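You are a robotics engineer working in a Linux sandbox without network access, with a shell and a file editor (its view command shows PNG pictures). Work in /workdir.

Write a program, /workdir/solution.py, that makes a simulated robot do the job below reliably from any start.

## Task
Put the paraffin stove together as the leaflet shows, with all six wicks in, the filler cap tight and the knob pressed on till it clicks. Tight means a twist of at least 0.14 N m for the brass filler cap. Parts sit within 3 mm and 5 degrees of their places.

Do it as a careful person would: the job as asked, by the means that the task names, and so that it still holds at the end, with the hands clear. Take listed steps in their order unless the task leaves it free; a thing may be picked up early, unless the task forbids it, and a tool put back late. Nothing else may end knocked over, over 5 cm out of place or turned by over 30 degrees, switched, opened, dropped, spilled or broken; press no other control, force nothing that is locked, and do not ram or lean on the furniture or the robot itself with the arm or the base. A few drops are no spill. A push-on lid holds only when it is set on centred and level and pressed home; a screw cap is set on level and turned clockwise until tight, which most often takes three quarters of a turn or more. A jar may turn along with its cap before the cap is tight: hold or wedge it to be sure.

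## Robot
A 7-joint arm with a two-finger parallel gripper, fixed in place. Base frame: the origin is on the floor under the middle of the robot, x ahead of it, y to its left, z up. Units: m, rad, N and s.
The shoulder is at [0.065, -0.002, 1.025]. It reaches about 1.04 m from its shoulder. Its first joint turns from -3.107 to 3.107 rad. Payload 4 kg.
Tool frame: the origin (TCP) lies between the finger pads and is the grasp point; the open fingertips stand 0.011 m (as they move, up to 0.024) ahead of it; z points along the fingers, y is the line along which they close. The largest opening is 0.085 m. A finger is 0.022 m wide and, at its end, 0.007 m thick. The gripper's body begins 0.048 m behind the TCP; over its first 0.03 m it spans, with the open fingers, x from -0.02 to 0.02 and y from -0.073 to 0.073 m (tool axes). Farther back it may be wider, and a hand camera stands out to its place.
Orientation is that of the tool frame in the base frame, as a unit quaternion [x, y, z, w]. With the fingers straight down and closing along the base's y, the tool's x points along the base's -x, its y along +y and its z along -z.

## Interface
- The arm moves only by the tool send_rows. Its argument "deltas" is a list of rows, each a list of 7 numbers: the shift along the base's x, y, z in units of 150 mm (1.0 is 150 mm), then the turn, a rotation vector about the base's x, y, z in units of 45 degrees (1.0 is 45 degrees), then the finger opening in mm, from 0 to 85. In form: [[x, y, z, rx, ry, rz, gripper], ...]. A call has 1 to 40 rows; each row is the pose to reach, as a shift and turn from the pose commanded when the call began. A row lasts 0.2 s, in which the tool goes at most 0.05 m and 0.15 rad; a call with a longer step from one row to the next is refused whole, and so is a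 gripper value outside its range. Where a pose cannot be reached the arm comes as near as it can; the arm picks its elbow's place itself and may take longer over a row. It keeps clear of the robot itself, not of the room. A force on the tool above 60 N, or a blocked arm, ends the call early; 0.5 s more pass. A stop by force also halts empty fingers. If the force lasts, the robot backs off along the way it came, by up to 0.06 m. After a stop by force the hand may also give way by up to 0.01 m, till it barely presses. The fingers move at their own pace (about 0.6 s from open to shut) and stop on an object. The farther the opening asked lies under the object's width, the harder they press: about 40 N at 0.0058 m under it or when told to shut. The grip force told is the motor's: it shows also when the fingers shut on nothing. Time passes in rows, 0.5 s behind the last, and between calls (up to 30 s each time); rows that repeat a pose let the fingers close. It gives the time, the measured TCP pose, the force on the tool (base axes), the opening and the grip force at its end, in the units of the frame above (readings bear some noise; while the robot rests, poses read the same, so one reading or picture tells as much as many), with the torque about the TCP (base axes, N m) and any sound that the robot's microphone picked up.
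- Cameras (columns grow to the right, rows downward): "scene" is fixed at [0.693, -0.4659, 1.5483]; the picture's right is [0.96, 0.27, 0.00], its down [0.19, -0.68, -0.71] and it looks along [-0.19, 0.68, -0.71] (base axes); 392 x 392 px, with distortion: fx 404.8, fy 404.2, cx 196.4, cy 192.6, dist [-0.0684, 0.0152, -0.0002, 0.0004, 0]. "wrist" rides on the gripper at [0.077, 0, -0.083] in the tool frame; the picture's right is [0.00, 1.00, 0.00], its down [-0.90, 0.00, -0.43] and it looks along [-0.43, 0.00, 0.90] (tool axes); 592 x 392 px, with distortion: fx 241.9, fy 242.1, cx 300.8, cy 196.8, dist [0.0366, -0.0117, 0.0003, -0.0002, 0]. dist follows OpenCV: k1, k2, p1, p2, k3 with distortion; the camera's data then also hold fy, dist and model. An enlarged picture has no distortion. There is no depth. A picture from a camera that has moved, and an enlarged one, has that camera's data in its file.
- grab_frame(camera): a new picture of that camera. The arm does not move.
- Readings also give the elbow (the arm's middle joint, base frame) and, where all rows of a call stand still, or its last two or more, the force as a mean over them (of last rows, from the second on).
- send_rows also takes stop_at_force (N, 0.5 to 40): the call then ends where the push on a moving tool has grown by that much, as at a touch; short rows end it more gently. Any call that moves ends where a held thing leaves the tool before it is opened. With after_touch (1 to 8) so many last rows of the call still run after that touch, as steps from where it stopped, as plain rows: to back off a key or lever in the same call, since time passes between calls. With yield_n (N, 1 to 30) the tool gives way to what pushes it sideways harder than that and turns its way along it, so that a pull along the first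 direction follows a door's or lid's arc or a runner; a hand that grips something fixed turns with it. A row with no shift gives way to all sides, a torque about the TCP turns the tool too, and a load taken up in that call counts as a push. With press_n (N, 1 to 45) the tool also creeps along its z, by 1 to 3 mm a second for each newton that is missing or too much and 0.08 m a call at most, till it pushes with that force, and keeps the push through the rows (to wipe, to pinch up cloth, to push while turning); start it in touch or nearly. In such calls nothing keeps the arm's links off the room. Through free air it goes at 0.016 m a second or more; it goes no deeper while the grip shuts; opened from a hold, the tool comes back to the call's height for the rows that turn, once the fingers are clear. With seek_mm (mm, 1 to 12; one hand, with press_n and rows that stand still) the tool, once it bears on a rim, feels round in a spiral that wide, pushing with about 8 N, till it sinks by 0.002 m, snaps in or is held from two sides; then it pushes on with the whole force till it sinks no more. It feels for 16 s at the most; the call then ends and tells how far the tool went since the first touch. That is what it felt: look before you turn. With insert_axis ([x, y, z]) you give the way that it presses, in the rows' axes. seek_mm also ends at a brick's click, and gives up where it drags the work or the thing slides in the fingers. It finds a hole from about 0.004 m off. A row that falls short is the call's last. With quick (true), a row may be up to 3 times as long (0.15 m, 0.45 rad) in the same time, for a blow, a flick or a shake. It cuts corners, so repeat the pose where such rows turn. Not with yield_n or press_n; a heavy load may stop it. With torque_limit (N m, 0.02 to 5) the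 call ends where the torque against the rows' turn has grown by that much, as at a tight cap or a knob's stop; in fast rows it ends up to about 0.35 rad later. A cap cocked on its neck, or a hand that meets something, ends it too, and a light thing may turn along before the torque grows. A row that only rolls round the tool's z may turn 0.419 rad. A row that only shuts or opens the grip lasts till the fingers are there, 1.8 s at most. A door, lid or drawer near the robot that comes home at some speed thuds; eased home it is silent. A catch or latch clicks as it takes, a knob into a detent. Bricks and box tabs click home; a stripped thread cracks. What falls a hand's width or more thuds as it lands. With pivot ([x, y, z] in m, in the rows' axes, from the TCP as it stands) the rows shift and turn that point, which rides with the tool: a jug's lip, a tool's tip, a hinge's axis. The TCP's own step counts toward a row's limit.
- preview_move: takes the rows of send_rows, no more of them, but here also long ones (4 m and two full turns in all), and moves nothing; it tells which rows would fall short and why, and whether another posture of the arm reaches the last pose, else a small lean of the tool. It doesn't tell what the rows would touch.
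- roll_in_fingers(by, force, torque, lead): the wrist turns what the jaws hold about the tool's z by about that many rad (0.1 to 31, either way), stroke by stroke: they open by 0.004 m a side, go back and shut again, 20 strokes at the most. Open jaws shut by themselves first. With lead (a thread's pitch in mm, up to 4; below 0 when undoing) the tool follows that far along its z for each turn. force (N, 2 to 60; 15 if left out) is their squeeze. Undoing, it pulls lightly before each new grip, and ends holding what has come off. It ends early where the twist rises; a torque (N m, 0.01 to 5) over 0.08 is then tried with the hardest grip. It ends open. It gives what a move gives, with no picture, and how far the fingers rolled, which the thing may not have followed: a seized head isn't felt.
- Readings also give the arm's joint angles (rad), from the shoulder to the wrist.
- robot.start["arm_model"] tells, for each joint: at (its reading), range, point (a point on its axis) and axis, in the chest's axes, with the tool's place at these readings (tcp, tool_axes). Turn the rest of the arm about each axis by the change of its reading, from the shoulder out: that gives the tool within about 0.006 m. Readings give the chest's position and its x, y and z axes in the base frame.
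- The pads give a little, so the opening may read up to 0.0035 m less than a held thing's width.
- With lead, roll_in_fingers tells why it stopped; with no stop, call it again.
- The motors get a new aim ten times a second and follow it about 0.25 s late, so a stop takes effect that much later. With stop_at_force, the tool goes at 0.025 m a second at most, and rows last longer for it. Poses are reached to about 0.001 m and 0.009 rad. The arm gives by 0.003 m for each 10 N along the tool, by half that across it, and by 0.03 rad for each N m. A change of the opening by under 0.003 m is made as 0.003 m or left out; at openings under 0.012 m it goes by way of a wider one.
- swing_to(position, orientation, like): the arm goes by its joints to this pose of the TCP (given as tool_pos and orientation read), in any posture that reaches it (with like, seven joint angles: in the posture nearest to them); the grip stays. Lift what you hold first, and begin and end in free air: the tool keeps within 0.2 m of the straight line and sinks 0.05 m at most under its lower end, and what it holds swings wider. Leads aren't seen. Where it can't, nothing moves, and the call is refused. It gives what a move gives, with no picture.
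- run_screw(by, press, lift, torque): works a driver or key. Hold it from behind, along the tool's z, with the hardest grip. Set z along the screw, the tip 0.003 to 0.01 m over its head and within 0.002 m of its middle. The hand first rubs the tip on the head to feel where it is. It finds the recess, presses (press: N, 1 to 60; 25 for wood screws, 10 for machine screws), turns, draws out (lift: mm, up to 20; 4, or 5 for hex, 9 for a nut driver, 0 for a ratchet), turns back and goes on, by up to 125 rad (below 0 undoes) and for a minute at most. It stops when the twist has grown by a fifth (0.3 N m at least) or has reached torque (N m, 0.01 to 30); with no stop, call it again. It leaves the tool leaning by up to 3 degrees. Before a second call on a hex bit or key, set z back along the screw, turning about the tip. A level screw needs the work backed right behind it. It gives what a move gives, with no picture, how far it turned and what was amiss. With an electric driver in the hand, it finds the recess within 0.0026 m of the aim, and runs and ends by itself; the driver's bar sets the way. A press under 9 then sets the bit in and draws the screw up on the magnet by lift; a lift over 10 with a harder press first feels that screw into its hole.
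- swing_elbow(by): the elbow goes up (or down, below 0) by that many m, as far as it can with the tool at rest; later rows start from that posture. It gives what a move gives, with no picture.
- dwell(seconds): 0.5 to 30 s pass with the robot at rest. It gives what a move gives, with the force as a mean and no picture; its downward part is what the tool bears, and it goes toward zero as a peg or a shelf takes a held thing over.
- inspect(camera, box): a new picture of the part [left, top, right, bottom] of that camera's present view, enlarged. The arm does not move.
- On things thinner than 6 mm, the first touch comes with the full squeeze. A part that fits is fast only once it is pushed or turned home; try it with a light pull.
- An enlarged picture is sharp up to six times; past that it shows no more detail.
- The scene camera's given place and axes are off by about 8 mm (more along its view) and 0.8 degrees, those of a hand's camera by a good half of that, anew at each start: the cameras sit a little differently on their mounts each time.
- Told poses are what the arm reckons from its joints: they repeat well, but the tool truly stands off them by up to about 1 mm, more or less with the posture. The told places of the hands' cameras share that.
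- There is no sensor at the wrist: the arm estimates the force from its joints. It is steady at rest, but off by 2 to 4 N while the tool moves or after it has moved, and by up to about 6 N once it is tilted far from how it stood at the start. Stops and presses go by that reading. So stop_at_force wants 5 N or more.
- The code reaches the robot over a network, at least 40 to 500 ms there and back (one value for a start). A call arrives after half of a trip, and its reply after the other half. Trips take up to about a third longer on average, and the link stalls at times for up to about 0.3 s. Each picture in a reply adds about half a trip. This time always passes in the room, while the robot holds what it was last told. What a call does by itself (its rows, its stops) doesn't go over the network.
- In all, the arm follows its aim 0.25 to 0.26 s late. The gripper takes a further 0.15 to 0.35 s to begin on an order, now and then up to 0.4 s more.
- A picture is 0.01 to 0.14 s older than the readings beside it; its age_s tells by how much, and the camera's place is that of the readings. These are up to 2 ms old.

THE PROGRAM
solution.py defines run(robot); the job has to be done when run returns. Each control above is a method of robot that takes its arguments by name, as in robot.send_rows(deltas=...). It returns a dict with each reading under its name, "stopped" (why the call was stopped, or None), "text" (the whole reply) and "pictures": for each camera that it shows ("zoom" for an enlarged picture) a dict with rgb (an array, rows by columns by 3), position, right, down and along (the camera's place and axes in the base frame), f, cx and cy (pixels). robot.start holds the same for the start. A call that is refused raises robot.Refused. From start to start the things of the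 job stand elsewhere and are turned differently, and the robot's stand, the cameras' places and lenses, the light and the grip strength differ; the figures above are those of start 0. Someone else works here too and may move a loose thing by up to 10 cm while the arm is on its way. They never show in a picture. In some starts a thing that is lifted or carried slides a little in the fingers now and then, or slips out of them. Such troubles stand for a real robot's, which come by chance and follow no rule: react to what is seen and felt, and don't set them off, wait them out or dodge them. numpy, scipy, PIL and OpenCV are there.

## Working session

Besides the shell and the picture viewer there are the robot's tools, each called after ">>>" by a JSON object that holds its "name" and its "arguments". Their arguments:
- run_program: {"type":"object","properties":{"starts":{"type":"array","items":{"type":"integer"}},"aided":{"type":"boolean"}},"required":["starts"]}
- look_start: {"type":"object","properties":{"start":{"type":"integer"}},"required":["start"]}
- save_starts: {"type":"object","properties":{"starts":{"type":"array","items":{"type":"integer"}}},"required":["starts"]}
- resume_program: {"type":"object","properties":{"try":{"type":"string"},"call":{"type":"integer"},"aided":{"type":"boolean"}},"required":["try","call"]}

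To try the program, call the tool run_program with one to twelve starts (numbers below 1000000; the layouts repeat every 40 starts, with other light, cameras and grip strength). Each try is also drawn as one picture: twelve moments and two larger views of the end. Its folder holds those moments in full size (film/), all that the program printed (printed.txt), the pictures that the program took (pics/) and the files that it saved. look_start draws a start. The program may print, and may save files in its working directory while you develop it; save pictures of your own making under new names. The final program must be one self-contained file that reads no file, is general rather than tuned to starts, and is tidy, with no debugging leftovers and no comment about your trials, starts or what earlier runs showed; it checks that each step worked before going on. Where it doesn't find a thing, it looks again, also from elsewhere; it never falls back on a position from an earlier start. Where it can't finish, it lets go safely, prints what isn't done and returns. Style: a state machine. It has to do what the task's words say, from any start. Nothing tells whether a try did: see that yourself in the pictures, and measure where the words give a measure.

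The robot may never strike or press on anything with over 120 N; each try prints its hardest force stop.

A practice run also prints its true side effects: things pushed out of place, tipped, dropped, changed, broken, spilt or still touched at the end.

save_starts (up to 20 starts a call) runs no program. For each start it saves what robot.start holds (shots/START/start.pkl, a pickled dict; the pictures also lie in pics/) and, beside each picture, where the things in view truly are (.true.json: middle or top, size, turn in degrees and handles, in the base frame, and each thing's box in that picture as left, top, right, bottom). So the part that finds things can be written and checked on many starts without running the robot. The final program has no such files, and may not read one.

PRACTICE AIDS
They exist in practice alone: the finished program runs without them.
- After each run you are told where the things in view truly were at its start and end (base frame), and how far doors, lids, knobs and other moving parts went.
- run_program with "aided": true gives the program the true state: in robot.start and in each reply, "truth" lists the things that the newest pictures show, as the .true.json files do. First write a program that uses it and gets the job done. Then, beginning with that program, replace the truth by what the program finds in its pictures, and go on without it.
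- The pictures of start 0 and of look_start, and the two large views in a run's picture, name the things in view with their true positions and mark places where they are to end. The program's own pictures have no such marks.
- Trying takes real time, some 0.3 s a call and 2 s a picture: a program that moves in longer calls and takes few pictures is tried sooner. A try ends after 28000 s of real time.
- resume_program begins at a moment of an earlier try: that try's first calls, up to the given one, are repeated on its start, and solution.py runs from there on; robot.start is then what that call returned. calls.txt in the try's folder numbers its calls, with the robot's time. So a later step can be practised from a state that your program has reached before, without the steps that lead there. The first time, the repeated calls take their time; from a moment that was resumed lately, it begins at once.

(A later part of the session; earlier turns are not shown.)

```bash
cd /workdir; cat src/h_job.py; cat exp/hooks.py
```

```text
# ---------------------------------------------------------------- the job

CAP_TORQUE, CAP_LEAD = 0.25, 2.0    # N m, mm
MOST_TRIES = 10                     # for one step


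class Hopeless(Exception):
    """The job cannot be finished."""


class Job:
    """The state machine. Each state is a method that gives the next state, or None at the end."""

    def __init__(self, robot):
        self.robot = robot
        self.arm, self.room = Arm(robot), Room()
        self.eyes = Eyes(self.arm, self.room)
        self.surveys = self.steps_done = 0
        self.part = self.grip = self.held = self.setting = None
        self.tries = self.detours = self.misses = 0
        self.failed = []        # tool poses that have gone wrong in this step
        self.target = None      # the tool pose that the hand is on its way to
        self.trouble = None

    @property
    def step(self):
        return STEPS[self.steps_done]

    def run(self):
        state = self.find_tank
        while state:
            try:
                state = state()
            except (Trouble, self.robot.Refused) as trouble:
                print(f"{state.__name__}: {trouble}")
                self.trouble, self.tries = trouble, self.tries + 1
                state = self.recover if self.tries < MOST_TRIES else self.give_up
            except Hopeless as reason:
                print(f"{state.__name__}: {reason}")
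                state = self.give_up

    def planner(self):
        return Planner(self.room, self.part, self.step, self.failed, self.detours)

    # ---- finding the things

    def find_tank(self):
        arm, eyes, room = self.arm, self.eyes, self.room
        room.tank.pose = None
        arm.move(within_reach(moved(arm.tool, UP * max(room.table + 0.42 - arm.tool[2, 3], 0))))
        all_round = [at_height(SHOULDER + 0.55 * compass(angle * DEG), room.table) for angle in (45, 0, 90, -45, -90)]
        for place in eyes.green_places(arm.scene()) + all_round:
            arm.swing_to(viewpoint(place, 0.42, azimuth_of(place), arm, room))
            room.tank.pose = eyes.spot_tank()
            if room.tank.pose is not None and eyes.calibrate():
                return self.survey
        raise Hopeless("the tank is not to be seen")

    def survey(self):
        room = self.room
        self.eyes.survey(self.surveys)
        self.surveys += 1
        missing = any(thing.pose is None for thing in (room.rack, *room.parts))
        return self.survey if missing and self.surveys < 3 else self.choose_part

    def choose_part(self):
        """Takes up the next step with the part of its kind that is easiest to get at."""
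        room = self.room
        self.tries, self.detours, self.failed = 0, 0, []
        if self.steps_done == len(STEPS):
            return self.finish
        for part in room.seated():
            if part.step is self.step:
                self.part = part
                return self.fasten
        known = [part for part in room.loose(self.step.kind) if part.pose is not None]
        if not known:
            self.part = room.loose(self.step.kind)[0]
            return self.search
        self.part = min(known, key=lambda part: flat_distance(part.middle, room.tank.middle))
        return self.approach

    def search(self):
        """Finds a part that is not where it was thought to be."""
        room, part = self.room, self.part
        part.lose()
        self.eyes.find_stove()
        if not self.eyes.search(part):
            raise Hopeless(f"the {part.kind.name} is not to be seen")
        for step in room.open_steps(part.kind):
            if room.is_on_seat(part.pose, step):
                part.base, part.step = room.tank, step
                return self.fasten if step is self.step else self.choose_part
        if flat_distance(part.middle, room.tank.middle) < 0.1 and part.middle[2] > room.table + 0.05:
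            part.base = room.tank
        return self.approach

    # ---- taking a part to its seat

    def approach(self):
        """Goes to the part, and measures it from high above and from near by."""
        arm, eyes, part = self.arm, self.eyes, self.part
        self.grip = self.planner().best_grip()[1]
        if self.grip is None:
            raise Hopeless(f"the {part.kind.name} lies where the hand cannot get at it")
        self.target, on_part = self.grip.tool, inverse(part.pose) @ self.grip.tool
        arm.opening = self.grip.width + OPEN_BY
        eyes.cruise_over(drawn_back(self.target, 0.045))
        if eyes.measure_loose(part):
            arm.move(drawn_back(part.pose @ on_part, 0.045), step=0.018)
            if eyes.measure_loose(part):
                self.target = part.pose @ on_part
                return self.take_hold
        raise Trouble(f"the {part.kind.name} is not where it was")

    def take_hold(self):
        arm, part, tool, width = self.arm, self.part, self.target, self.grip.width
        arm.move(drawn_back(tool, 0.03))
        if arm.feel(tool, 8):
            if norm(origin(tool) - origin(arm.tool)) > 3 * MM:
                raise Trouble("the hand met something")
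            arm.nudge(UP * 0.8 * MM)
        arm.set_opening(0)
        if not max(width - 3 * MM, 0.8 * MM) < arm.width < width + 3 * MM:
            raise Trouble(f"the fingers did not close on the {part.kind.name}")
        self.held = moved(inverse(arm.tool) @ tool, origin(inverse(arm.tool) @ tool) * (0, -1, 0)) @ self.grip.held
        arm.holding, arm.sounds, part.base, self.misses = True, [], None, 0
        return self.carry

    def check_hold(self):
        """Measures the part in the hand. Tells whether it still sits there about as it did."""
        before, skin = self.held, self.part.shape.skin
        self.held = self.eyes.measure_held(self.part, before)
        self.part.pose = self.arm.tool @ self.held
        return norm(apply(before, skin) - apply(self.held, skin)).max() < 6 * MM

    def carry(self):
        """Takes the part over its seat or its resting place, with a look at it before it passes over the stove."""
        arm, room, part = self.arm, self.room, self.part
        planner = self.planner()
        if self.misses > 2:
            planner.goals = [goal for goal in planner.goals if not goal[2]] or planner.goals
        self.setting = planner.best_setting(self.held, self.grip.width)[1]
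        if self.setting is None:
            raise Hopeless(f"there is no way to set the {part.kind.name} down")
        self.target = self.setting.tool
        load = apply(self.held, np.vstack([part.shape.skin, part.shape.middle]))
        balls = np.vstack([hand_balls(arm.width), np.c_[load, np.full(len(load), 2 * MM)]])
        stove_top = max(thing.skin[:, 2].max() for thing in (room.tank, *room.seated())) + 4 * MM
        columns = np.vstack([columns_over(planner.rods), [*room.tank.middle[:2], 0.16, stove_top]])
        way = route(arm.tool, self.target, balls, columns, room.table, 0.016, planner.ground)
        summit = int(np.argmax([pose[2, 3] > way[-1][2, 3] - 2 * MM for pose in way]))
        lifts = np.arange(0.02, way[0][2, 3] - arm.tool[2, 3] - 0.02, 0.02)
        arm.move(*[within_reach(moved(arm.tool, UP * lift), origin(self.held)) for lift in lifts], way[0], step=0.012)
        if summit:
            arm.move(*way[1:summit + 1], step=0.03)
        if not self.check_hold():
            self.tries += 1
            return self.carry if self.tries < MOST_TRIES else self.give_up
        arm.move(*way[summit:], step=0.03)
        return self.line_up if self.setting.on_seat else self.set_down

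    def tool_for(self, height):
        """The tool pose that holds the part level and straight over its seat, its foot at this height."""
        pose, seat = self.target @ self.held, self.room.seat(self.step)
        pose = turned(pose, swing(axis(pose), UP), origin(pose))
        if self.part.kind.symmetry:
            pose = turned(pose, UP * wrap(yaw(seat) - yaw(pose), self.part.kind.symmetry), origin(pose))
        return moved(pose, at_height(origin(seat), self.room.table + height) - origin(pose)) @ inverse(self.held)

    def line_up(self):
        """Brings the part just over its guide, measuring it and the stove till they agree."""
        arm, room, part, step = self.arm, self.room, self.part, self.step
        for _ in range(6):
            planned, steady = origin(room.seat(step)), self.check_hold()
            if not self.eyes.measure_stove(planned):
                raise Trouble("the tank is not where it was")
            if not steady or flat_distance(planned, origin(room.seat(step))) > 0.012:
                self.tries += 1
                return self.carry if self.tries < MOST_TRIES else self.give_up
            wanted = self.tool_for((step.entry + 5) * MM)
            off = origin(wanted @ self.held) - origin(part.pose)
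            if norm(off[:2]) < 1.2 * MM and abs(off[2]) < 4 * MM and tilt_of(part.pose) < 1.2 * DEG:
                break
            if off[2] < -6 * MM and norm(off[:2]) > 3 * MM:
                arm.move(moved(arm.tool, at_height(off, 0)), step=0.01)
            if arm.feel(wanted, 8):
                arm.rise(0.012)
        return self.lower

    def lower(self):
        """Lowers the part till it rests on its seat, or till it will slide home by itself."""
        arm, room, part, step = self.arm, self.room, self.part, self.step
        planned = (self.target @ self.held)[2, 3] - room.table
        seat = step.seat[2] * MM
        arm.feel(self.tool_for(np.clip(planned, seat + 1.5 * MM, seat + 21 * MM) if step.drop else seat - 2 * MM))
        part.pose = arm.tool @ self.held
        if part.pose[2, 3] - room.table < (step.entry - 6 if step.drop else step.seat[2] + 3.5) * MM:
            return self.let_go
        arm.rise(room.table + (step.entry + 5) * MM - part.pose[2, 3])
        self.misses, self.tries = self.misses + 1, self.tries + 1
        if self.tries >= MOST_TRIES:
            raise Hopeless(f"the {part.kind.name} does not go onto its seat")
        return self.line_up if self.misses <= 2 else self.carry

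    def release(self):
        arm = self.arm
        arm.set_opening(self.grip.width + RELEASE_BY)
        arm.move(within_reach(drawn_back(arm.tool, 0.045)), step=0.01)

    def let_go(self):
        """Leaves the part on its seat and checks that it is there."""
        room, part = self.room, self.part
        self.release()
        part.pose = frame(origin(room.seat(self.step)), UP * yaw(part.pose))
        found = self.eyes.measure_seated(part)
        if found.score < STILL_THERE or not room.is_on_seat(found.pose, self.step):
            raise Trouble(f"the {part.kind.name} is not seen on its seat")
        part.pose, part.base, part.step = found.pose, room.tank, self.step
        return self.fasten

    def set_down(self):
        """Puts the part on bare table, to take a better hold of it."""
        arm, part = self.arm, self.part
        arm.feel(moved(self.target, -UP * 3 * MM))
        part.pose = self.target @ self.held
        self.release()
        self.detours += 1
        return self.approach if self.detours < 5 else self.give_up

    # ---- making the knob and the cap fast

    def fasten(self):
        return {KNOB: self.press_knob, CAP: self.tighten_cap}.get(self.part.kind, self.step_done)

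    def fast_height(self):
        return self.room.table + (self.step.seat[2] - self.step.sink) * MM

    def go_over(self, point, opening, pitches):
        """Takes the hand over a point. Gives the steepest tool pose in reach that has the fingertips there."""
        arm, room = self.arm, self.room
        rods, balls = room.obstacles(without=[self.part]), hand_balls(opening)
        tools = [hand_down(point, azimuth_of(point) + turn, pitch) @ frame(-UP * fingertip(opening))
                 for pitch, turn in product(pitches, np.arange(-90, 91, 15) * DEG)]
        choices = [(strain(tool) + strain(moved(tool, UP * 0.03)) + 10 * pitch_of(tool), tool) for tool in tools]
        self.target = cheapest(choices, lambda tool: crowding(place_balls(tool, balls), rods, room.table))[1]
        if self.target is None:
            raise Hopeless(f"the {self.part.kind.name} is out of reach")
        self.eyes.cruise_over(moved(self.target, UP * 0.03))
        return self.target

    def press_knob(self):
        """Presses on the knob with the shut fingertips, harder and harder and always straight down, till it clicks."""
        arm, part = self.arm, self.part
        if not arm.has_heard("snap"):
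            arm.opening = 0
            tool = self.go_over(apply(part.pose, UP * 18 * MM), 0, np.arange(0, 21, 4) * DEG)
            if pitch_of(tool) > DEG:
                tool = moved(tool, compass(heading_of(tool)) * 8 * MM + UP * 0.011 * np.sin(pitch_of(tool)))
            arm.move(moved(tool, UP * 0.02), moved(tool, UP * 0.004), step=0.015)
            arm.nudge(np.zeros(3))
            rest, inward = arm.force.copy(), -compass(azimuth_of(origin(tool)))
            arm.feel(moved(tool, -UP * 0.004), 5)
            for push in (8, 14, 20, 26, 32, 38, 44, 50, 50):
                if not arm.has_heard("snap"):
                    missing = UP * push - (arm.force - rest)
                    arm.nudge((-missing * (0.3, 0.3, 0.65) + inward * missing[2] * 0.1) * MM)
            arm.rise(0.05)
        if not arm.has_heard("snap"):
            raise Trouble("the knob did not click")
        part.pose[2, 3] = self.fast_height()
        return self.step_done

    def tighten_cap(self):
        """Screws the cap down till the twist says that it is tight, and sees that it has gone home."""
        arm, part = self.arm, self.part
        width = CAP.holds[0].width * MM
        arm.opening = width + OPEN_BY
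        tool = self.go_over(apply(part.pose, UP * 3 * MM), width, [0])
        arm.move(moved(tool, UP * 0.018), step=0.015)
        if arm.feel(tool, 8):
            raise Trouble("the hand met something")
        tight = arm.screw(3.5, CAP_TORQUE, CAP_LEAD)
        arm.set_opening(width + OPEN_BY)
        arm.rise(0.045)
        part.pose[2, 3] = self.fast_height()
        if not tight or not self.eyes.measure_stove():
            raise Trouble("the cap did not get tight")
        found = self.eyes.measure_seated(part, play_up=2)
        if found.score < STILL_THERE or found.pose[2, 3] > self.fast_height() + 2.5 * MM:
            raise Trouble("the cap has not gone home")
        return self.step_done

    def step_done(self):
        self.steps_done += 1
        return self.choose_part

    # ---- trouble, and the end

    def recover(self):
        """Backs away from what went wrong, and goes on with the part in the hand or looks for it again."""
        arm, part = self.arm, self.part
        if isinstance(self.trouble, Slipped):
            part.pose = arm.tool @ self.held
        elif self.target is not None:
            self.failed.append(self.target)
        if part is not None and not arm.holding and self.grip is not None:
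            arm.set_opening(max(arm.opening, self.grip.width + RELEASE_BY))
            arm.feel(within_reach(drawn_back(arm.tool, 0.04)), 15)
        arm.rise(0.04)
        if isinstance(self.trouble, FellShort):
            self.unwind()
        if part is None:
            return self.survey if self.surveys else self.find_tank
        self.misses += 1
        return self.carry if arm.holding else self.search

    def unwind(self):
        """Rises clear of everything and takes the arm's easiest posture."""
        arm = self.arm
        home = at_height(SHOULDER + 0.45 * compass(azimuth_of(origin(arm.tool))), self.room.table + 0.42)
        arm.follow([within_reach(moved(arm.tool, UP * (home[2] - arm.tool[2, 3])))], 0.02, np.inf)
        arm.swing_to(hand_down(home, azimuth_of(home), 15 * DEG))

    def give_up(self):
        """Sets down what the hand holds, takes the hand clear and tells what is left undone."""
        arm = self.arm
        try:
            if arm.holding:
                self.misses = self.detours = MOST_TRIES
                if self.carry() == self.line_up:
                    self.target = self.tool_for(self.step.seat[2] * MM)
                self.set_down()
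            arm.rise(0.1)
        except (Trouble, Hopeless, self.robot.Refused) as trouble:
            print(f"give_up: {trouble}")
        print("Not done:", ", ".join(step.kind.name for step in STEPS[self.steps_done:]))

    def finish(self):
        self.arm.rise(0.08)
        print("The stove is complete.")


def run(robot):
    Job(robot).run()


# ======== development hooks
import pickle, time, functools, sys
np.set_printoptions(precision=1, suppress=True, linewidth=200)
DEV = dict(job=None, n=0, log=[], photos=[], t0=time.process_time(), clock=0, calls=0, drop=None, drops={}, skip=False, rng=np.random.default_rng(1))
def _pose_txt(p):
    if p is None: return 'None'
    j = DEV['job']; z = j.room.table
    return '(%.1f %.1f %.1f) tilt %.1f dir %.0f yaw %.1f' % (p[0,3]*1e3, p[1,3]*1e3, (p[2,3]-z)*1e3, tilt_of(p)/DEG, bearing(axis(p))/DEG, yaw(p)/DEG)
def _snap(job):
    r = job.room; T = [r.tank, r.rack, *r.parts]
    return dict(mount=job.arm.mount.offset, table=r.table, opening=job.arm.opening, tool=job.arm.tool, width=job.arm.width, done=job.steps_done, part=T.index(job.part) if job.part in T else None,
        things=[(None if t.pose is None else t.pose.copy(), T.index(t.base) if t.base else None, [s is t.step for s in STEPS].index(True) if t.step else None) for t in T])
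def _state(name):
    f = getattr(Job, name)
    @functools.wraps(f)
    def g(self, *a):
        DEV['job'] = self
        print('>>', name, self.step.kind.name if self.steps_done < len(STEPS) else '', 't=%.0f cpu=%.0f call=%d' % (DEV['clock'], time.process_time()-DEV['t0'], DEV['calls']))
        if name in ('choose_part', 'approach'): DEV['log'].append(dict(what=name, snap=_snap(self), call=DEV['calls']))
        return f(self, *a)
    setattr(Job, name, g)
for _n in 'find_tank survey choose_part search approach take_hold carry line_up lower let_go set_down press_knob tighten_cap recover unwind give_up finish'.split(): _state(_n)
_read0 = Arm._read
def _read(self, r):
    DEV['clock'] = r.get('clock', 0); DEV['q'] = r.get('joint angles')
    extra = [l for l in r.get('text','').split('\n') if l and l.split(':')[0] not in ('clock','tool_pos','orientation','wrist_force','moment','gripper_width','grasp_force','joint angles','elbow','chest position','chest axes','mean force') and 'joints allow' not in l]
    if r.get('stopped') or r.get('heard') or 'out of reach' in r.get('text',''):
        print('   !!', (r.get('stopped') or '').replace('the force on the tool changed by as much as was asked; the commanded pose now lies on the row\'s line, as far along as the tool got','TOUCH'), '|', r.get('heard'), '| F', np.array(r['wrist_force']), 'w %.1f' % (r['gripper_width']*1e3), 'tcp', np.array(r['tool_pos'])*1e3, 'q', np.array(r['joint angles']), [e[:190] for e in extra if not e.startswith(('stopped','heard','stops so'))])
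    return _read0(self, r)
Arm._read = _read
_photo0 = Arm.photo
def _photo(self, *a, **k):
    v = _photo0(self, *a, **k); v.n = DEV['n']; DEV['n'] += 1; DEV['photos'].append(dict(tool=v.tool, width=v.width, truth=DEV.get('truth'), clock=DEV['clock'], tag=DEV.get('tag')))
    return v
Arm.photo = _photo
TN = {'knob':'red wick knob','filler cap':'brass filler cap','wick':'cotton wick','inner sleeve':'inner burner sleeve','outer sleeve':'outer burner sleeve','chimney':'green chimney','leg':'stove leg','top ring':'black top ring','pan support':'pan support','tank':'stove tank'}
def _true(kind, pose):
    T = DEV.get('truth') or []
    T = T.get('things', []) if isinstance(T, dict) else T
    L = [t for t in T if t['name'] == TN[kind.name]]
    if not L or pose is None: return ''
    c = apply(pose, kind.shape.middle)
    t = min(L, key=lambda t: norm(t['centre'] - c))
    return '| T-e %s tilt %s yaw %s' % ((t['centre'] - c) * 1e3, t['tilt'], t['yaw'])
def _keep(name, *results):
    f = globals()[name]
    def g(*a, **k):
        r = f(*a, **k); DEV.setdefault('r_' + name, []).append(r); return r
    globals()[name] = g
_keep('fit'); _keep('settle')
def _eye(name, report):
    f = getattr(Eyes, name)
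    def g(self, *a, **k):
        job = DEV['job']; snap = _snap(job); n0 = DEV['n']; DEV['r_fit'] = []; DEV['r_settle'] = []; t0 = time.process_time()
        r = f(self, *a, **k)
        ns = [v.n for v in a[1]] if name == 'locate' else list(range(n0, DEV['n']))
        print('     ', name, 'v', ns, report(self, r, *a))
        DEV['log'].append(dict(what=name, snap=snap, after=_snap(job), views=ns, args=[x for x in a if isinstance(x, np.ndarray)], result=tuple(r) if isinstance(r, Match) else r, call=DEV['calls']))
        return r
    setattr(Eyes, name, g)
_eye('measure_loose', lambda e, r, p: 'score %.2f %s %s' % (DEV['r_settle'][-1].score, _pose_txt(DEV['r_settle'][-1].pose), _true(p.kind, DEV['r_settle'][-1].pose)))
_eye('measure_stove', lambda e, r, *a: 'scores %s %s %s' % (' '.join('%.2f' % m.score for m in DEV['r_settle']), _pose_txt(e.room.tank.pose), _true(TANK, e.room.tank.pose)))
_eye('measure_held', lambda e, r, p, h: 'steady %.2f/%.0f slid %.2f/%.0f change %s %.1fdeg w %.1f %s' % (DEV['r_fit'][0].score, DEV['r_fit'][0].merit, DEV['r_fit'][1].score, DEV['r_fit'][1].merit, (origin(e.arm.tool @ r) - origin(e.arm.tool @ h)) * 1e3, turn_along([r, h]) / DEG, e.arm.width * 1e3, _true(p.kind, e.arm.tool @ r)))
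_eye('measure_seated', lambda e, r, p, *a: 'score %.2f off %s tilt %.1f yaw %.1f %s' % (r.score, (origin(r.pose) - origin(e.room.seat(DEV['job'].step))) * 1e3, tilt_of(r.pose) / DEG, wrap(yaw(r.pose) - yaw(e.room.tank.pose), p.kind.symmetry or 1e-3) / DEG, _true(p.kind, r.pose)))
_eye('locate', lambda e, r, p, *a: 'LOCATE %s score %.2f size %.0f %s %s' % (p.kind.name, r.score, r.size, _pose_txt(r.pose), _true(p.kind, r.pose)))
def _tool_txt(t): return 'rel %.0f pitch %.0f roll %.0f' % (wrap(heading_of(t)-azimuth_of(origin(t)))/DEG, pitch_of(t)/DEG, np.arcsin(t[2,1])/DEG)
_bg0 = Planner.best_grip
def _bg(self):
    c, g = _bg0(self)
    if g is not None: print('      grip cost %.2f' % c, g.family, _tool_txt(g.tool), 'crowd %.1f' % self.crowding(g.tool, g.width + OPEN_BY), _pose_txt(self.part.pose))
    return c, g
Planner.best_grip = _bg
_bs0 = Planner.best_setting
def _bs(self, held, width, bound=np.inf):
    c, s = _bs0(self, held, width, bound)
    if s is not None and np.isinf(bound): print('      setting cost %.2f' % c, 'seat' if s.on_seat else 'ASIDE', _tool_txt(s.tool), _pose_txt(s.tool @ held))
    return c, s
Planner.best_setting = _bs
_route0 = route
def route(start, goal, balls, columns, table, spacing, ground=None):
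    way = _route0(start, goal, balls, columns, table, spacing, ground)
    job = DEV['job']
    if ground:
        DEV['log'].append(dict(what='route', snap=_snap(job), way=np.array(way), load=balls[-1], goal=goal))
        key = job.steps_done
        if DEV['drops'].get(key, 0) > 0:
            pts = [origin(start) + UP * h for h in np.arange(0, way[0][2,3] - start[2,3], .016)] + [origin(p) for p in way]
            pts = [p for p in pts if p[2] > start[2,3] + 0.05] or pts[-1:]
            DEV['drop'] = pts[DEV['rng'].integers(len(pts))]
    return way
_send0 = Arm._send
def _send(self, poses, **o):
    if DEV['drop'] is not None and self.holding:
        hit = [k for k, p in enumerate(poses) if norm(origin(p) - DEV['drop']) < 0.016]
        if hit:
            k = max(hit[0] - 1, 0); poses = (poses + poses[-1:] * 3)[:k + 4][:40]; DEV['drop'] = None; DEV['drops'][DEV['job'].steps_done] -= 1
            rows = [[*(origin(p) - origin(self.aim)) / 0.15, *rotvec_of(p @ inverse(self.aim)) / (np.pi / 4), 0 if i < k else min(self.width * 1e3 + 14, 85)] for i, p in enumerate(poses)]
            self.holding = False; self._read(self.robot.send_rows(deltas=np.array(rows).tolist())); self._read(self.robot.dwell(seconds=.6)); self.opening = self.width
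            print('   DROPPED on purpose at', origin(self.tool) * 1e3); raise Slipped('dropped on purpose')
    return _send0(self, poses, **o)
Arm._send = _send
class _Counter:
    def __init__(s, r): s._r = r
    def __getattr__(s, n):
        a = getattr(s._r, n)
        if n in ('Refused', 'start'): return a
        def f(**k):
            DEV['calls'] += 1
            r = a(**k)
            if r.get('truth') is not None: DEV['truth'] = r['truth']
            return r
        return f
_give0 = Job.give_up
def _give(self):
    if not DEV['skip'] or self.part is None: return _give0(self)
    print('SKIPPING', self.step.kind.name); _give0(self)
    if self.arm.holding: self.release()
    self.part.lose(); self.part.kind = RACK; self.steps_done += 1
    return self.choose_part
Job.give_up = _give
def run(robot):
    try:
        job = Job(_Counter(robot)); DEV['job'] = job
        DEV['rng'] = np.random.default_rng(int(abs(robot.start['tool_pos'][0]) * 1e6) + DEV.get('seed', 0))
        job.run()
    except Exception:
        import traceback; traceback.print_exc(file=sys.stdout); print('CRASH')
    finally:
        r = job.room
        pickle.dump(dict(log=DEV['log'], photos=DEV['photos'], clutter=r.clutter, free=r.free, map_points=r.map_points, cam=job.arm.camera_in_tool), open('log.pkl', 'wb'))
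        print(' ' * 3000)
```

```bash
cd /workdir; cat t13.py t15.py t14.py show.py an.py sub.py; ls runs; ls runs/020_start0 | head -20; df -h . | tail -1
```

```text
from show import *
TN = {'knob':'red wick knob','filler cap':'brass filler cap','wick':'cotton wick','inner sleeve':'inner burner sleeve','outer sleeve':'outer burner sleeve','chimney':'green chimney','leg':'stove leg','top ring':'black top ring','pan support':'pan support','tank':'stove tank'}
class FakeArm:
    def __init__(s,R,e): s.R,s.e=R,e; s.tool=e['snap']['tool']; s.width=e['snap']['width']; s.k=0; s.opening=e['snap']['opening']
    def photo(s,*a): s.k+=1; return s.R.view(s.e['views'][min(s.k,len(s.e['views']))-1])
import dev
FITS=[]; _f=dev.fit
def _fit(*a,**k): r=_f(*a,**k); FITS.append(r); return r
dev.fit=_fit
if __name__=='__main__':
  ims=[]
  for run in sys.argv[2:]:
    R=Run(run); print(run); prev=None
    for e in R.log:
        if e['what']=='approach': prev=None
        if e['what']=='measure_held':
            room,part=R.room(e['snap'])
            if not re.search(sys.argv[1],part.kind.name): continue
            n=e['views'][0]; t=R.truth(n,TN[part.kind.name]); tool=e['snap']['tool']; prior=e['args'][0] if prev is None else prev
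            FITS.clear(); t0=time.time(); low=(tool@prior)[2,3]-room.table<(STEPS[e['snap']['done']].entry+10)*MM and flat_distance(origin(tool@prior),room.tank.middle)<.1; res=prev=Eyes(FakeArm(R,e),room).measure_held(part,prior,12 if low else 5); sl=part.shape.apart(res,prior)>.004; FITS[1:]=[best_of(FITS[1:])]; dt=time.time()-t0
            if not t: continue
            c=apply(tool@res,part.shape.middle); t=min(t,key=lambda t:norm(t['centre']-c))
            tk=R.truth(n,'stove tank'); off=(np.array(tk[0]['centre'])-room.tank.middle) if tk else 0
            sym=part.kind.symmetry/DEG or 1e-3
            print(n,part.kind.name,' '.join('%.2f/%.0f'%(m.score,m.merit) for m in FITS),'err(tool)',np.round(((np.array(t['centre'])-off-c)@tool[:3,:3])*1e3,1),'yaw err %.1f'%wrap(t['yaw']-yaw(tool@res)/DEG,sym),'tilt',t['tilt'],'fit %.1f'%(tilt_of(tool@res)/DEG),'w %.1f'%(e['snap']['width']*1e3),'%.1fs'%dt,'SLID'*int(sl),'low'*int(low),('phi %.0f'%(((lambda g:(-bearing(g)+90*DEG)*np.sign(res[1,3])*np.sign(1))(origin(inverse(res)))/DEG)%120) if part.kind is RING else ''),'apart %.1f'%(norm(apply(FITS[0].pose,part.shape.skin)-apply(FITS[1].pose,part.shape.skin)).max()*1e3),'ratio %.2f'%(FITS[1].merit/max(FITS[0].merit,1)))
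            if n in (184,188,177,176,168,193): ims.append(draw(R.view(n),[(part.shape,tool@res)]))
  if ims: mosaic(ims[:6],3,'tmp/show.png',.8)
import re,numpy as np,collections
E=collections.defaultdict(list)
for f in ('tmp/o1.txt','tmp/o2.txt'):
    for l in open(f):
        m=re.match(r'(\d+) (\D+) (\S+)/.*err\(tool\) \[(.*?)\].*tilt (\d+) fit (\S+).*apart (\S+) ratio (\S+)',l)
        if not m: print(l.strip()); continue
        e=np.array(m[4].split(),float); E[m[2]].append([*e,int(m[5])-float(m[6]),float(m[3])])
        if "SLID" in l or float(m[8])>1.3 or abs(e).max()>1.8 or abs(int(m[5])-float(m[6]))>1.6: print(l.strip())
for k,v in E.items(): v=np.array(v); print(k,len(v),'mean',v.mean(0).round(2),'sd',v.std(0).round(2),'min score',v[:,4].min())
from t13 import *
ims=[]
for a in sys.argv[1:]:
    run,n=a.split(':'); R=Run(run); n=int(n); e=R.entry(n); room,part=R.room(e['snap']); FITS.clear()
    Eyes(FakeArm(R,e),room).measure_held(part,e['args'][0])
    for m in (best_of(FITS[:2]),FITS[2]):
        ims.append(draw(R.view(n),[(part.shape,m.pose)])); cv2.putText(ims[-1],'%s %.2f/%.0f'%(a,m.score,m.merit),(5,20),0,.6,(255,255,0),2)
mosaic(ims,2 if len(ims)<=4 else 3,'tmp/show.png',1 if len(ims)<=4 else .8)
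"""show.py run [view numbers, suffix - for no overlay]: overlays the logged room"""
from dev import *
class Run:
    def __init__(s,run):
        s.dir=f'/workdir/runs/{run}' if '_' in run else glob.glob(f'/workdir/runs/{run}*')[0]
        s.files=sorted(glob.glob(s.dir+'/pics/*_zoom.png')); s.d=pickle.load(open(s.dir+'/log.pkl','rb')); s.log=s.d['log']; s.photos=s.d['photos']
        s.mount=Mount(); s.mount.offset=[e for e in s.log if 'snap' in e][-1]['snap']['mount']
    def view(s,n):
        f=s.files[n]; d=json.load(open(f[:-4]+'.json')); d['rgb']=np.array(Image.open(f).convert('RGB'))
        v=View(d,s.mount,s.photos[n]['tool'],s.photos[n]['width']); v.n=n; return v
    def entry(s,n): return [e for e in s.log if n in e.get('views',())][-1]
    def room(s,snap):
        r=Room(); r.table=snap['table']; r.clutter=s.d['clutter']; r.free=s.d['free']; r.map_points=s.d['map_points']; T=[r.tank,r.rack,*r.parts]
        for t,(p,b,st) in zip(T,snap['things']): t.pose=None if p is None else p.copy(); t.base=None if b is None else T[b]; t.step=None if st is None else STEPS[st]
        return r,(None if snap['part'] is None else T[snap['part']])
    def truth(s,n,name):
        T=s.photos[n]['truth'] or []; T=T.get('things',[]) if isinstance(T,dict) else T
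        return [t for t in T if name in t['name']]
    def result(s,n):
        e=s.entry(n); room,part=s.room(e['after']); w=e['what']
        if w=='measure_stove': return room.stove(),room.tank.pose,room.rods(without=[room.tank,*room.seated()])
        if w=='measure_held': return part.shape,e['snap']['tool']@e['result'],NO_RODS
        if w=='measure_loose': return part.shape,part.pose,room.rods(without=[part])
        return part.shape,e['result'][2],room.rods(without=[part])
if __name__=='__main__':
    R=Run(sys.argv[1]); ims=[]
    for a in sys.argv[2:]:
        n=int(a.rstrip('-')); v=R.view(n)
        if a.endswith('-'): ims.append(v.rgb.copy())
        else: sh,p,b=R.result(n); ims.append(draw(v,[(sh,p)],blockers=b))
        cv2.putText(ims[-1],a,(5,20),0,.6,(255,255,0),2)
    mosaic(ims,2 if len(ims)<=4 else 3,'/workdir/tmp/show.png',1 if len(ims)<=4 else .8)
"""an.py run [from-regex]: prints the anomalies of runs"""
import sys,glob,re
for d in sorted(glob.glob(f'/workdir/runs/{sys.argv[1]}*')):
    L=[l.rstrip() for l in open(d+'/printed.txt') if l.strip()]
    print('=====',d[14:])
    if len(sys.argv)>2:
        k=[i for i,l in enumerate(L) if re.search(sys.argv[2],l)]
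        n=int(sys.argv[3]) if len(sys.argv)>3 else 999
        if k: print('\n'.join(l[:210] for l in L[k[0]:k[0]+n]))
        continue
    state=''
    for l in L:
        if l.startswith('>>'):
            state=l[3:]
            if re.match('search|set_down|give_up|finish|unwind',state): print(l)
        elif not l.startswith(' ') or 'LOCATE' in l or 'DROPPED' in l or 'ASIDE' in l: print('  ',l.strip()[:170],'' if l.startswith(' ') else '['+state+']')
        elif '!!' in l and not re.search('knob|cap',state): print('  ',re.sub(r'; the commanded pose is now the measured one|\| None| q \[.*?\]| \[\]','',l.strip())[:190],'['+state.split(' t=')[0]+']')
def sub(f,a,b,n=1):
    f=f if '/' in f else [x for x in __import__('glob').glob('/workdir/src/*.py') if x.split('/')[-1].startswith(f)][0]
    s=open(f).read(); assert a in s,(f,a); open(f,'w').write(s.replace(a,b) if n==0 else s.replace(a,b,n))
002_start1
003_start0
004_start0
005_start0
006_start9
007_start9
008_start9
009_start9
010_start9
011_start9
012_start0
013_start0
013_start1
013_start2
013_start3
013_start4
013_start5
013_start6
013_start7
013_start8
013_start9
014_start9
015_start9
016_start2
016_start3
016_start9
017_start0
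017_start2
017_start3
017_start9
018_start0
018_start3
018_start4
018_start5
018_start9
019_start11
019_start13
019_start6
019_start7
020_start0
020_start1
020_start2
020_start3
calls.txt
film
film.png
log.pkl
pics
printed.txt
solution.py
/dev/vda        252G  2.8G   79G   4% /
```

```bash
cd /workdir; ls start0/pics; ls tmp | head -50; python an.py 020 | cut -c1-220 | head -80
```

```text
000_scene.json
000_scene.png
000_wrist.json
000_wrist.png
ed1.py
ed2.py
ed3.py
ed4.py
m.png
m2.png
m3.png
mount0.npy
mount13_0.npy
mount13_1.npy
mount13_2.npy
mount13_3.npy
mount13_4.npy
mount13_5.npy
mount13_6.npy
mount13_7.npy
mount13_8.npy
mount13_9.npy
mount9.npy
o1.txt
o2.txt
show.png
x0.npy
===== 020_start0
   !! stopped in row 9: TOUCH  | F [ 1.  -1.   2.7] w 3.6 tcp [553.8 392.7 902.8] [lower outer sleeve]
   approach: the top ring is not where it was [approach top ring t=626 cpu=118 call=366]
>> search top ring t=639 cpu=118 call=371
   locate v [171, 172, 173] LOCATE top ring score 0.79 size 579 (761.9 194.9 -0.2) tilt 0.0 dir 0 yaw 75.5 | T-e [ 0.2  0.4 -0.4] tilt 0 yaw -44.0 
   !! stopped in row 6: TOUCH  | F [ 0.3 -0.8  1.4] w 2.4 tcp [571.1 256.9 972.5] [lower top ring]
   !! stopped in row 5: TOUCH  | F [ 0.3 -1.2 -0.5] w 2.4 tcp [570.6 257.1 972.5] [lower top ring]
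   !! stopped in row 6: TOUCH  | F [ 0.   0.1 -1.4] w 2.4 tcp [570.8 257.9 971.9] [lower top ring]
   setting cost 6.47 ASIDE rel -88 pitch 3 roll -0 (725.8 156.2 0.0) tilt 0.0 dir 111 yaw -0.0 
>> set_down top ring t=717 cpu=142 call=414
   !! stopped in row 5: TOUCH  | F [0.5 0.9 0.3] w 2.1 tcp [613.3 261.7 971.4] [lower top ring]
   !! stopped in row 6: TOUCH  | F [ 1.3 -0.6 -0.4] w 2.1 tcp [613.4 262.8 964.4] [lower top ring]
   !! stopped in row 5: TOUCH  | F [0.3 0.9 0. ] w 2.1 tcp [612.1 261.5 971.2] [lower top ring]
   setting cost 9.26 ASIDE rel -53 pitch -0 roll -0 (725.8 156.2 0.0) tilt 0.0 dir 131 yaw 0.0 
>> set_down top ring t=784 cpu=151 call=456
>> give_up top ring t=815 cpu=153 call=469
   setting cost 35.79 ASIDE rel -54 pitch 1 roll 0 (725.8 156.2 0.0) tilt 0.0 dir -153 yaw -0.0 
>> set_down top ring t=818 cpu=153 call=472
   Not done: top ring, pan support [set_down top ring t=818 cpu=153 call=472]
===== 020_start1
   !! stopped in row 9: TOUCH  | F [-0.2  1.4  0.4] w 45.3 tcp [496.1 434.8 885.1] [lower inner sleeve]
   !! stopped in row 9: TOUCH  | F [-1.1  1.2  0. ] w 3.7 tcp [461.5 457.6 901.8] [lower outer sleeve]
   !! stopped in row 6: TOUCH  | F [-0.2  1.5 -1.1] w 2.8 tcp [407.7 484.9 970.3] [lower top ring]
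   !! stopped in row 6: TOUCH  | F [ 0.4  1.1 -1.1] w 2.8 tcp [404.8 478.5 970.1] [lower top ring]
   !! stopped in row 6: TOUCH  | F [-0.5  1.1  0.3] w 2.8 tcp [397.8 461.  970.2] [lower top ring]
   setting cost 5.69 ASIDE rel 82 pitch -2 roll -0 (650.3 228.0 0.0) tilt 0.0 dir -62 yaw 120.0 
>> set_down top ring t=638 cpu=134 call=402
   !! stopped in row 6: TOUCH  | F [-1.7  0.7 -0.1] w 3.9 tcp [508.5 334.5 971.3] [lower top ring]
   !! stopped in row 7: TOUCH  | F [-0.1 -0.3  0. ] w 3.9 tcp [530.2 339.  971.1] [lower top ring]
   !! stopped in row 6: TOUCH  | F [-1.4 -0.1 -0.4] w 3.9 tcp [532.3 339.4 971.1] [lower top ring]
   setting cost 8.35 ASIDE rel 18 pitch -1 roll 1 (650.3 228.0 0.0) tilt 0.0 dir 100 yaw 120.0 
>> set_down top ring t=702 cpu=144 call=444
   !! stopped in row 4: TOUCH  | F [ 0.1  0.9 -2. ] w 3.9 tcp [530.5 338.5 971.1] [lower top ring]
   lower: the top ring does not go onto its seat [lower top ring t=740 cpu=149 call=467]
>> give_up top ring t=744 cpu=149 call=469
   setting cost 35.37 ASIDE rel 18 pitch 1 roll -2 (650.3 228.0 0.0) tilt 0.0 dir -73 yaw 120.0 
>> set_down top ring t=751 cpu=150 call=472
   Not done: top ring, pan support [set_down top ring t=751 cpu=150 call=472]
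===== 020_start2
   !! stopped in row 12: the held thing left the tool  | F [-0.4 -1.1 -0.3] w 0.0 tcp [596.8 265.5 930.6] [carry outer sleeve]
   carry: the part has left the fingers [carry outer sleeve t=463 cpu=94 call=257]
>> search outer sleeve t=472 cpu=95 call=261
   locate v [114, 115, 116] LOCATE outer sleeve score 0.60 size 457 (609.5 229.8 0.2) tilt 0.0 dir 0 yaw 0.0 | T-e [-1.   1.2  0.2] tilt 0 yaw -26.0 
   !! stopped in row 12: the held thing left the tool  | F [-1.1 -0.5 -1.1] w 0.0 tcp [585.8 266.6 931.3] [carry outer sleeve]
   carry: the part has left the fingers [carry outer sleeve t=516 cpu=111 call=277]
>> search outer sleeve t=525 cpu=112 call=281
   locate v [120, 121, 122] LOCATE outer sleeve score 0.62 size 456 (585.2 269.4 0.1) tilt 0.0 dir 0 yaw 0.0 | T-e [-0.7  1.6  0.2] tilt 0 yaw -25.0 
   !! stopped in row 6: TOUCH  | F [-1.1 -0.5  2.1] w 2.7 tcp [494.7 472.2 971.3] [lower top ring]
   !! stopped in row 6: TOUCH  | F [-0.4  0.5  1.4] w 2.7 tcp [495.4 472.7 971.5] [lower top ring]
   !! stopped in row 5: TOUCH  | F [0.2 0.2 0.4] w 2.4 tcp [494.9 472.1 971.8] [lower top ring]
   setting cost 7.19 ASIDE rel 88 pitch 8 roll -2 (755.0 216.8 0.0) tilt 0.0 dir -23 yaw 120.0 
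>> set_down top ring t=792 cpu=166 call=440
   !! stopped in row 8: the held thing left the tool  | F [-0.5 -0.1  0.5] w 0.0 tcp [697.1 299.8 841.2] [carry top ring]
   carry: the part has left the fingers [carry top ring t=821 cpu=167 call=451]
>> search top ring t=830 cpu=168 call=455
   locate v [198, 199, 200] LOCATE top ring score 0.82 size 663 (756.6 219.0 -0.1) tilt 0.0 dir 0 yaw 6.0 | T-e [-0.2  2.   0.2] tilt 0 yaw 6.0 
   !! stopped in row 12: the held thing left the tool  | F [-0.1 -0.7  0.7] w 0.0 tcp [718.5 315.2 885.8] [carry top ring]
   carry: the part has left the fingers [carry top ring t=872 cpu=184 call=470]
>> search top ring t=882 cpu=185 call=474
   locate v [204, 205, 206] LOCATE top ring score 0.81 size 658 (753.0 221.8 -0.2) tilt 0.0 dir 0 yaw 3.3 | T-e [-0.6  1.3  0.2] tilt 0 yaw 3.0 
   !! stopped in row 4: TOUCH  | F [-0.1 -0.5  0.3] w 20.0 tcp [413.7 783.7 795.5] [take_hold pan support]
   take_hold: the hand met something [take_hold pan support t=953 cpu=205 call=508]
>> search pan support t=962 cpu=205 call=513
   locate v [220, 221, 222] LOCATE pan support score 0.83 size 537 (452.7 806.5 -0.1) tilt 0.0 dir 0 yaw 21.4 | T-e [-1.7  0.5 -0.1] tilt 0 yaw -159.0 
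>> finish  t=1036 cpu=238 call=546
   The stove is complete. [finish  t=1036 cpu=238 call=546]
===== 020_start3
   !! stopped in row 5: TOUCH  | F [ 0.3 -1.9 -0.8] w 1.9 tcp [412.7 258.5 972.3] [lower top ring]
   !! stopped in row 4: TOUCH  | F [-0.7  1.  -1.6] w 1.9 tcp [412.8 258.5 972.5] [lower top ring]
   !! stopped in row 4: TOUCH  | F [-0.9 -0.9 -0.8] w 1.9 tcp [412.2 258.6 972.7] [lower top ring]
   setting cost 4.81 ASIDE rel -60 pitch -0 roll 0 (552.4 177.5 0.0) tilt 0.0 dir 10 yaw -0.0 
>> set_down top ring t=643 cpu=140 call=394
   !! stopped in row 5: TOUCH  | F [ 0.2 -0.2  0.2] w 5.9 tcp [350.5 334.1 970. ] [lower pan support]
   !! stopped in row 5: TOUCH  | F [ 1.1 -0.8  0.4] w 5.9 tcp [351.5 334.  969.9] [lower pan support]
   !! stopped in row 6: TOUCH  | F [-0.3 -0.7 -0.1] w 5.9 tcp [351.4 336.1 969.6] [lower pan support]
   setting cost 5.17 ASIDE rel 69 pitch 26 roll -0 (532.0 197.5 0.0) tilt 0.0 dir -91 yaw -0.0 
>> set_down pan support t=792 cpu=208 call=474
   line_up: the tank is not where it was [line_up pan support t=831 cpu=210 call=488]
   line_up: the tank is not where it was [line_up pan support t=851 cpu=222 call=496]
   line_up: the tank is not where it was [line_up pan support t=889 cpu=245 call=510]
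```

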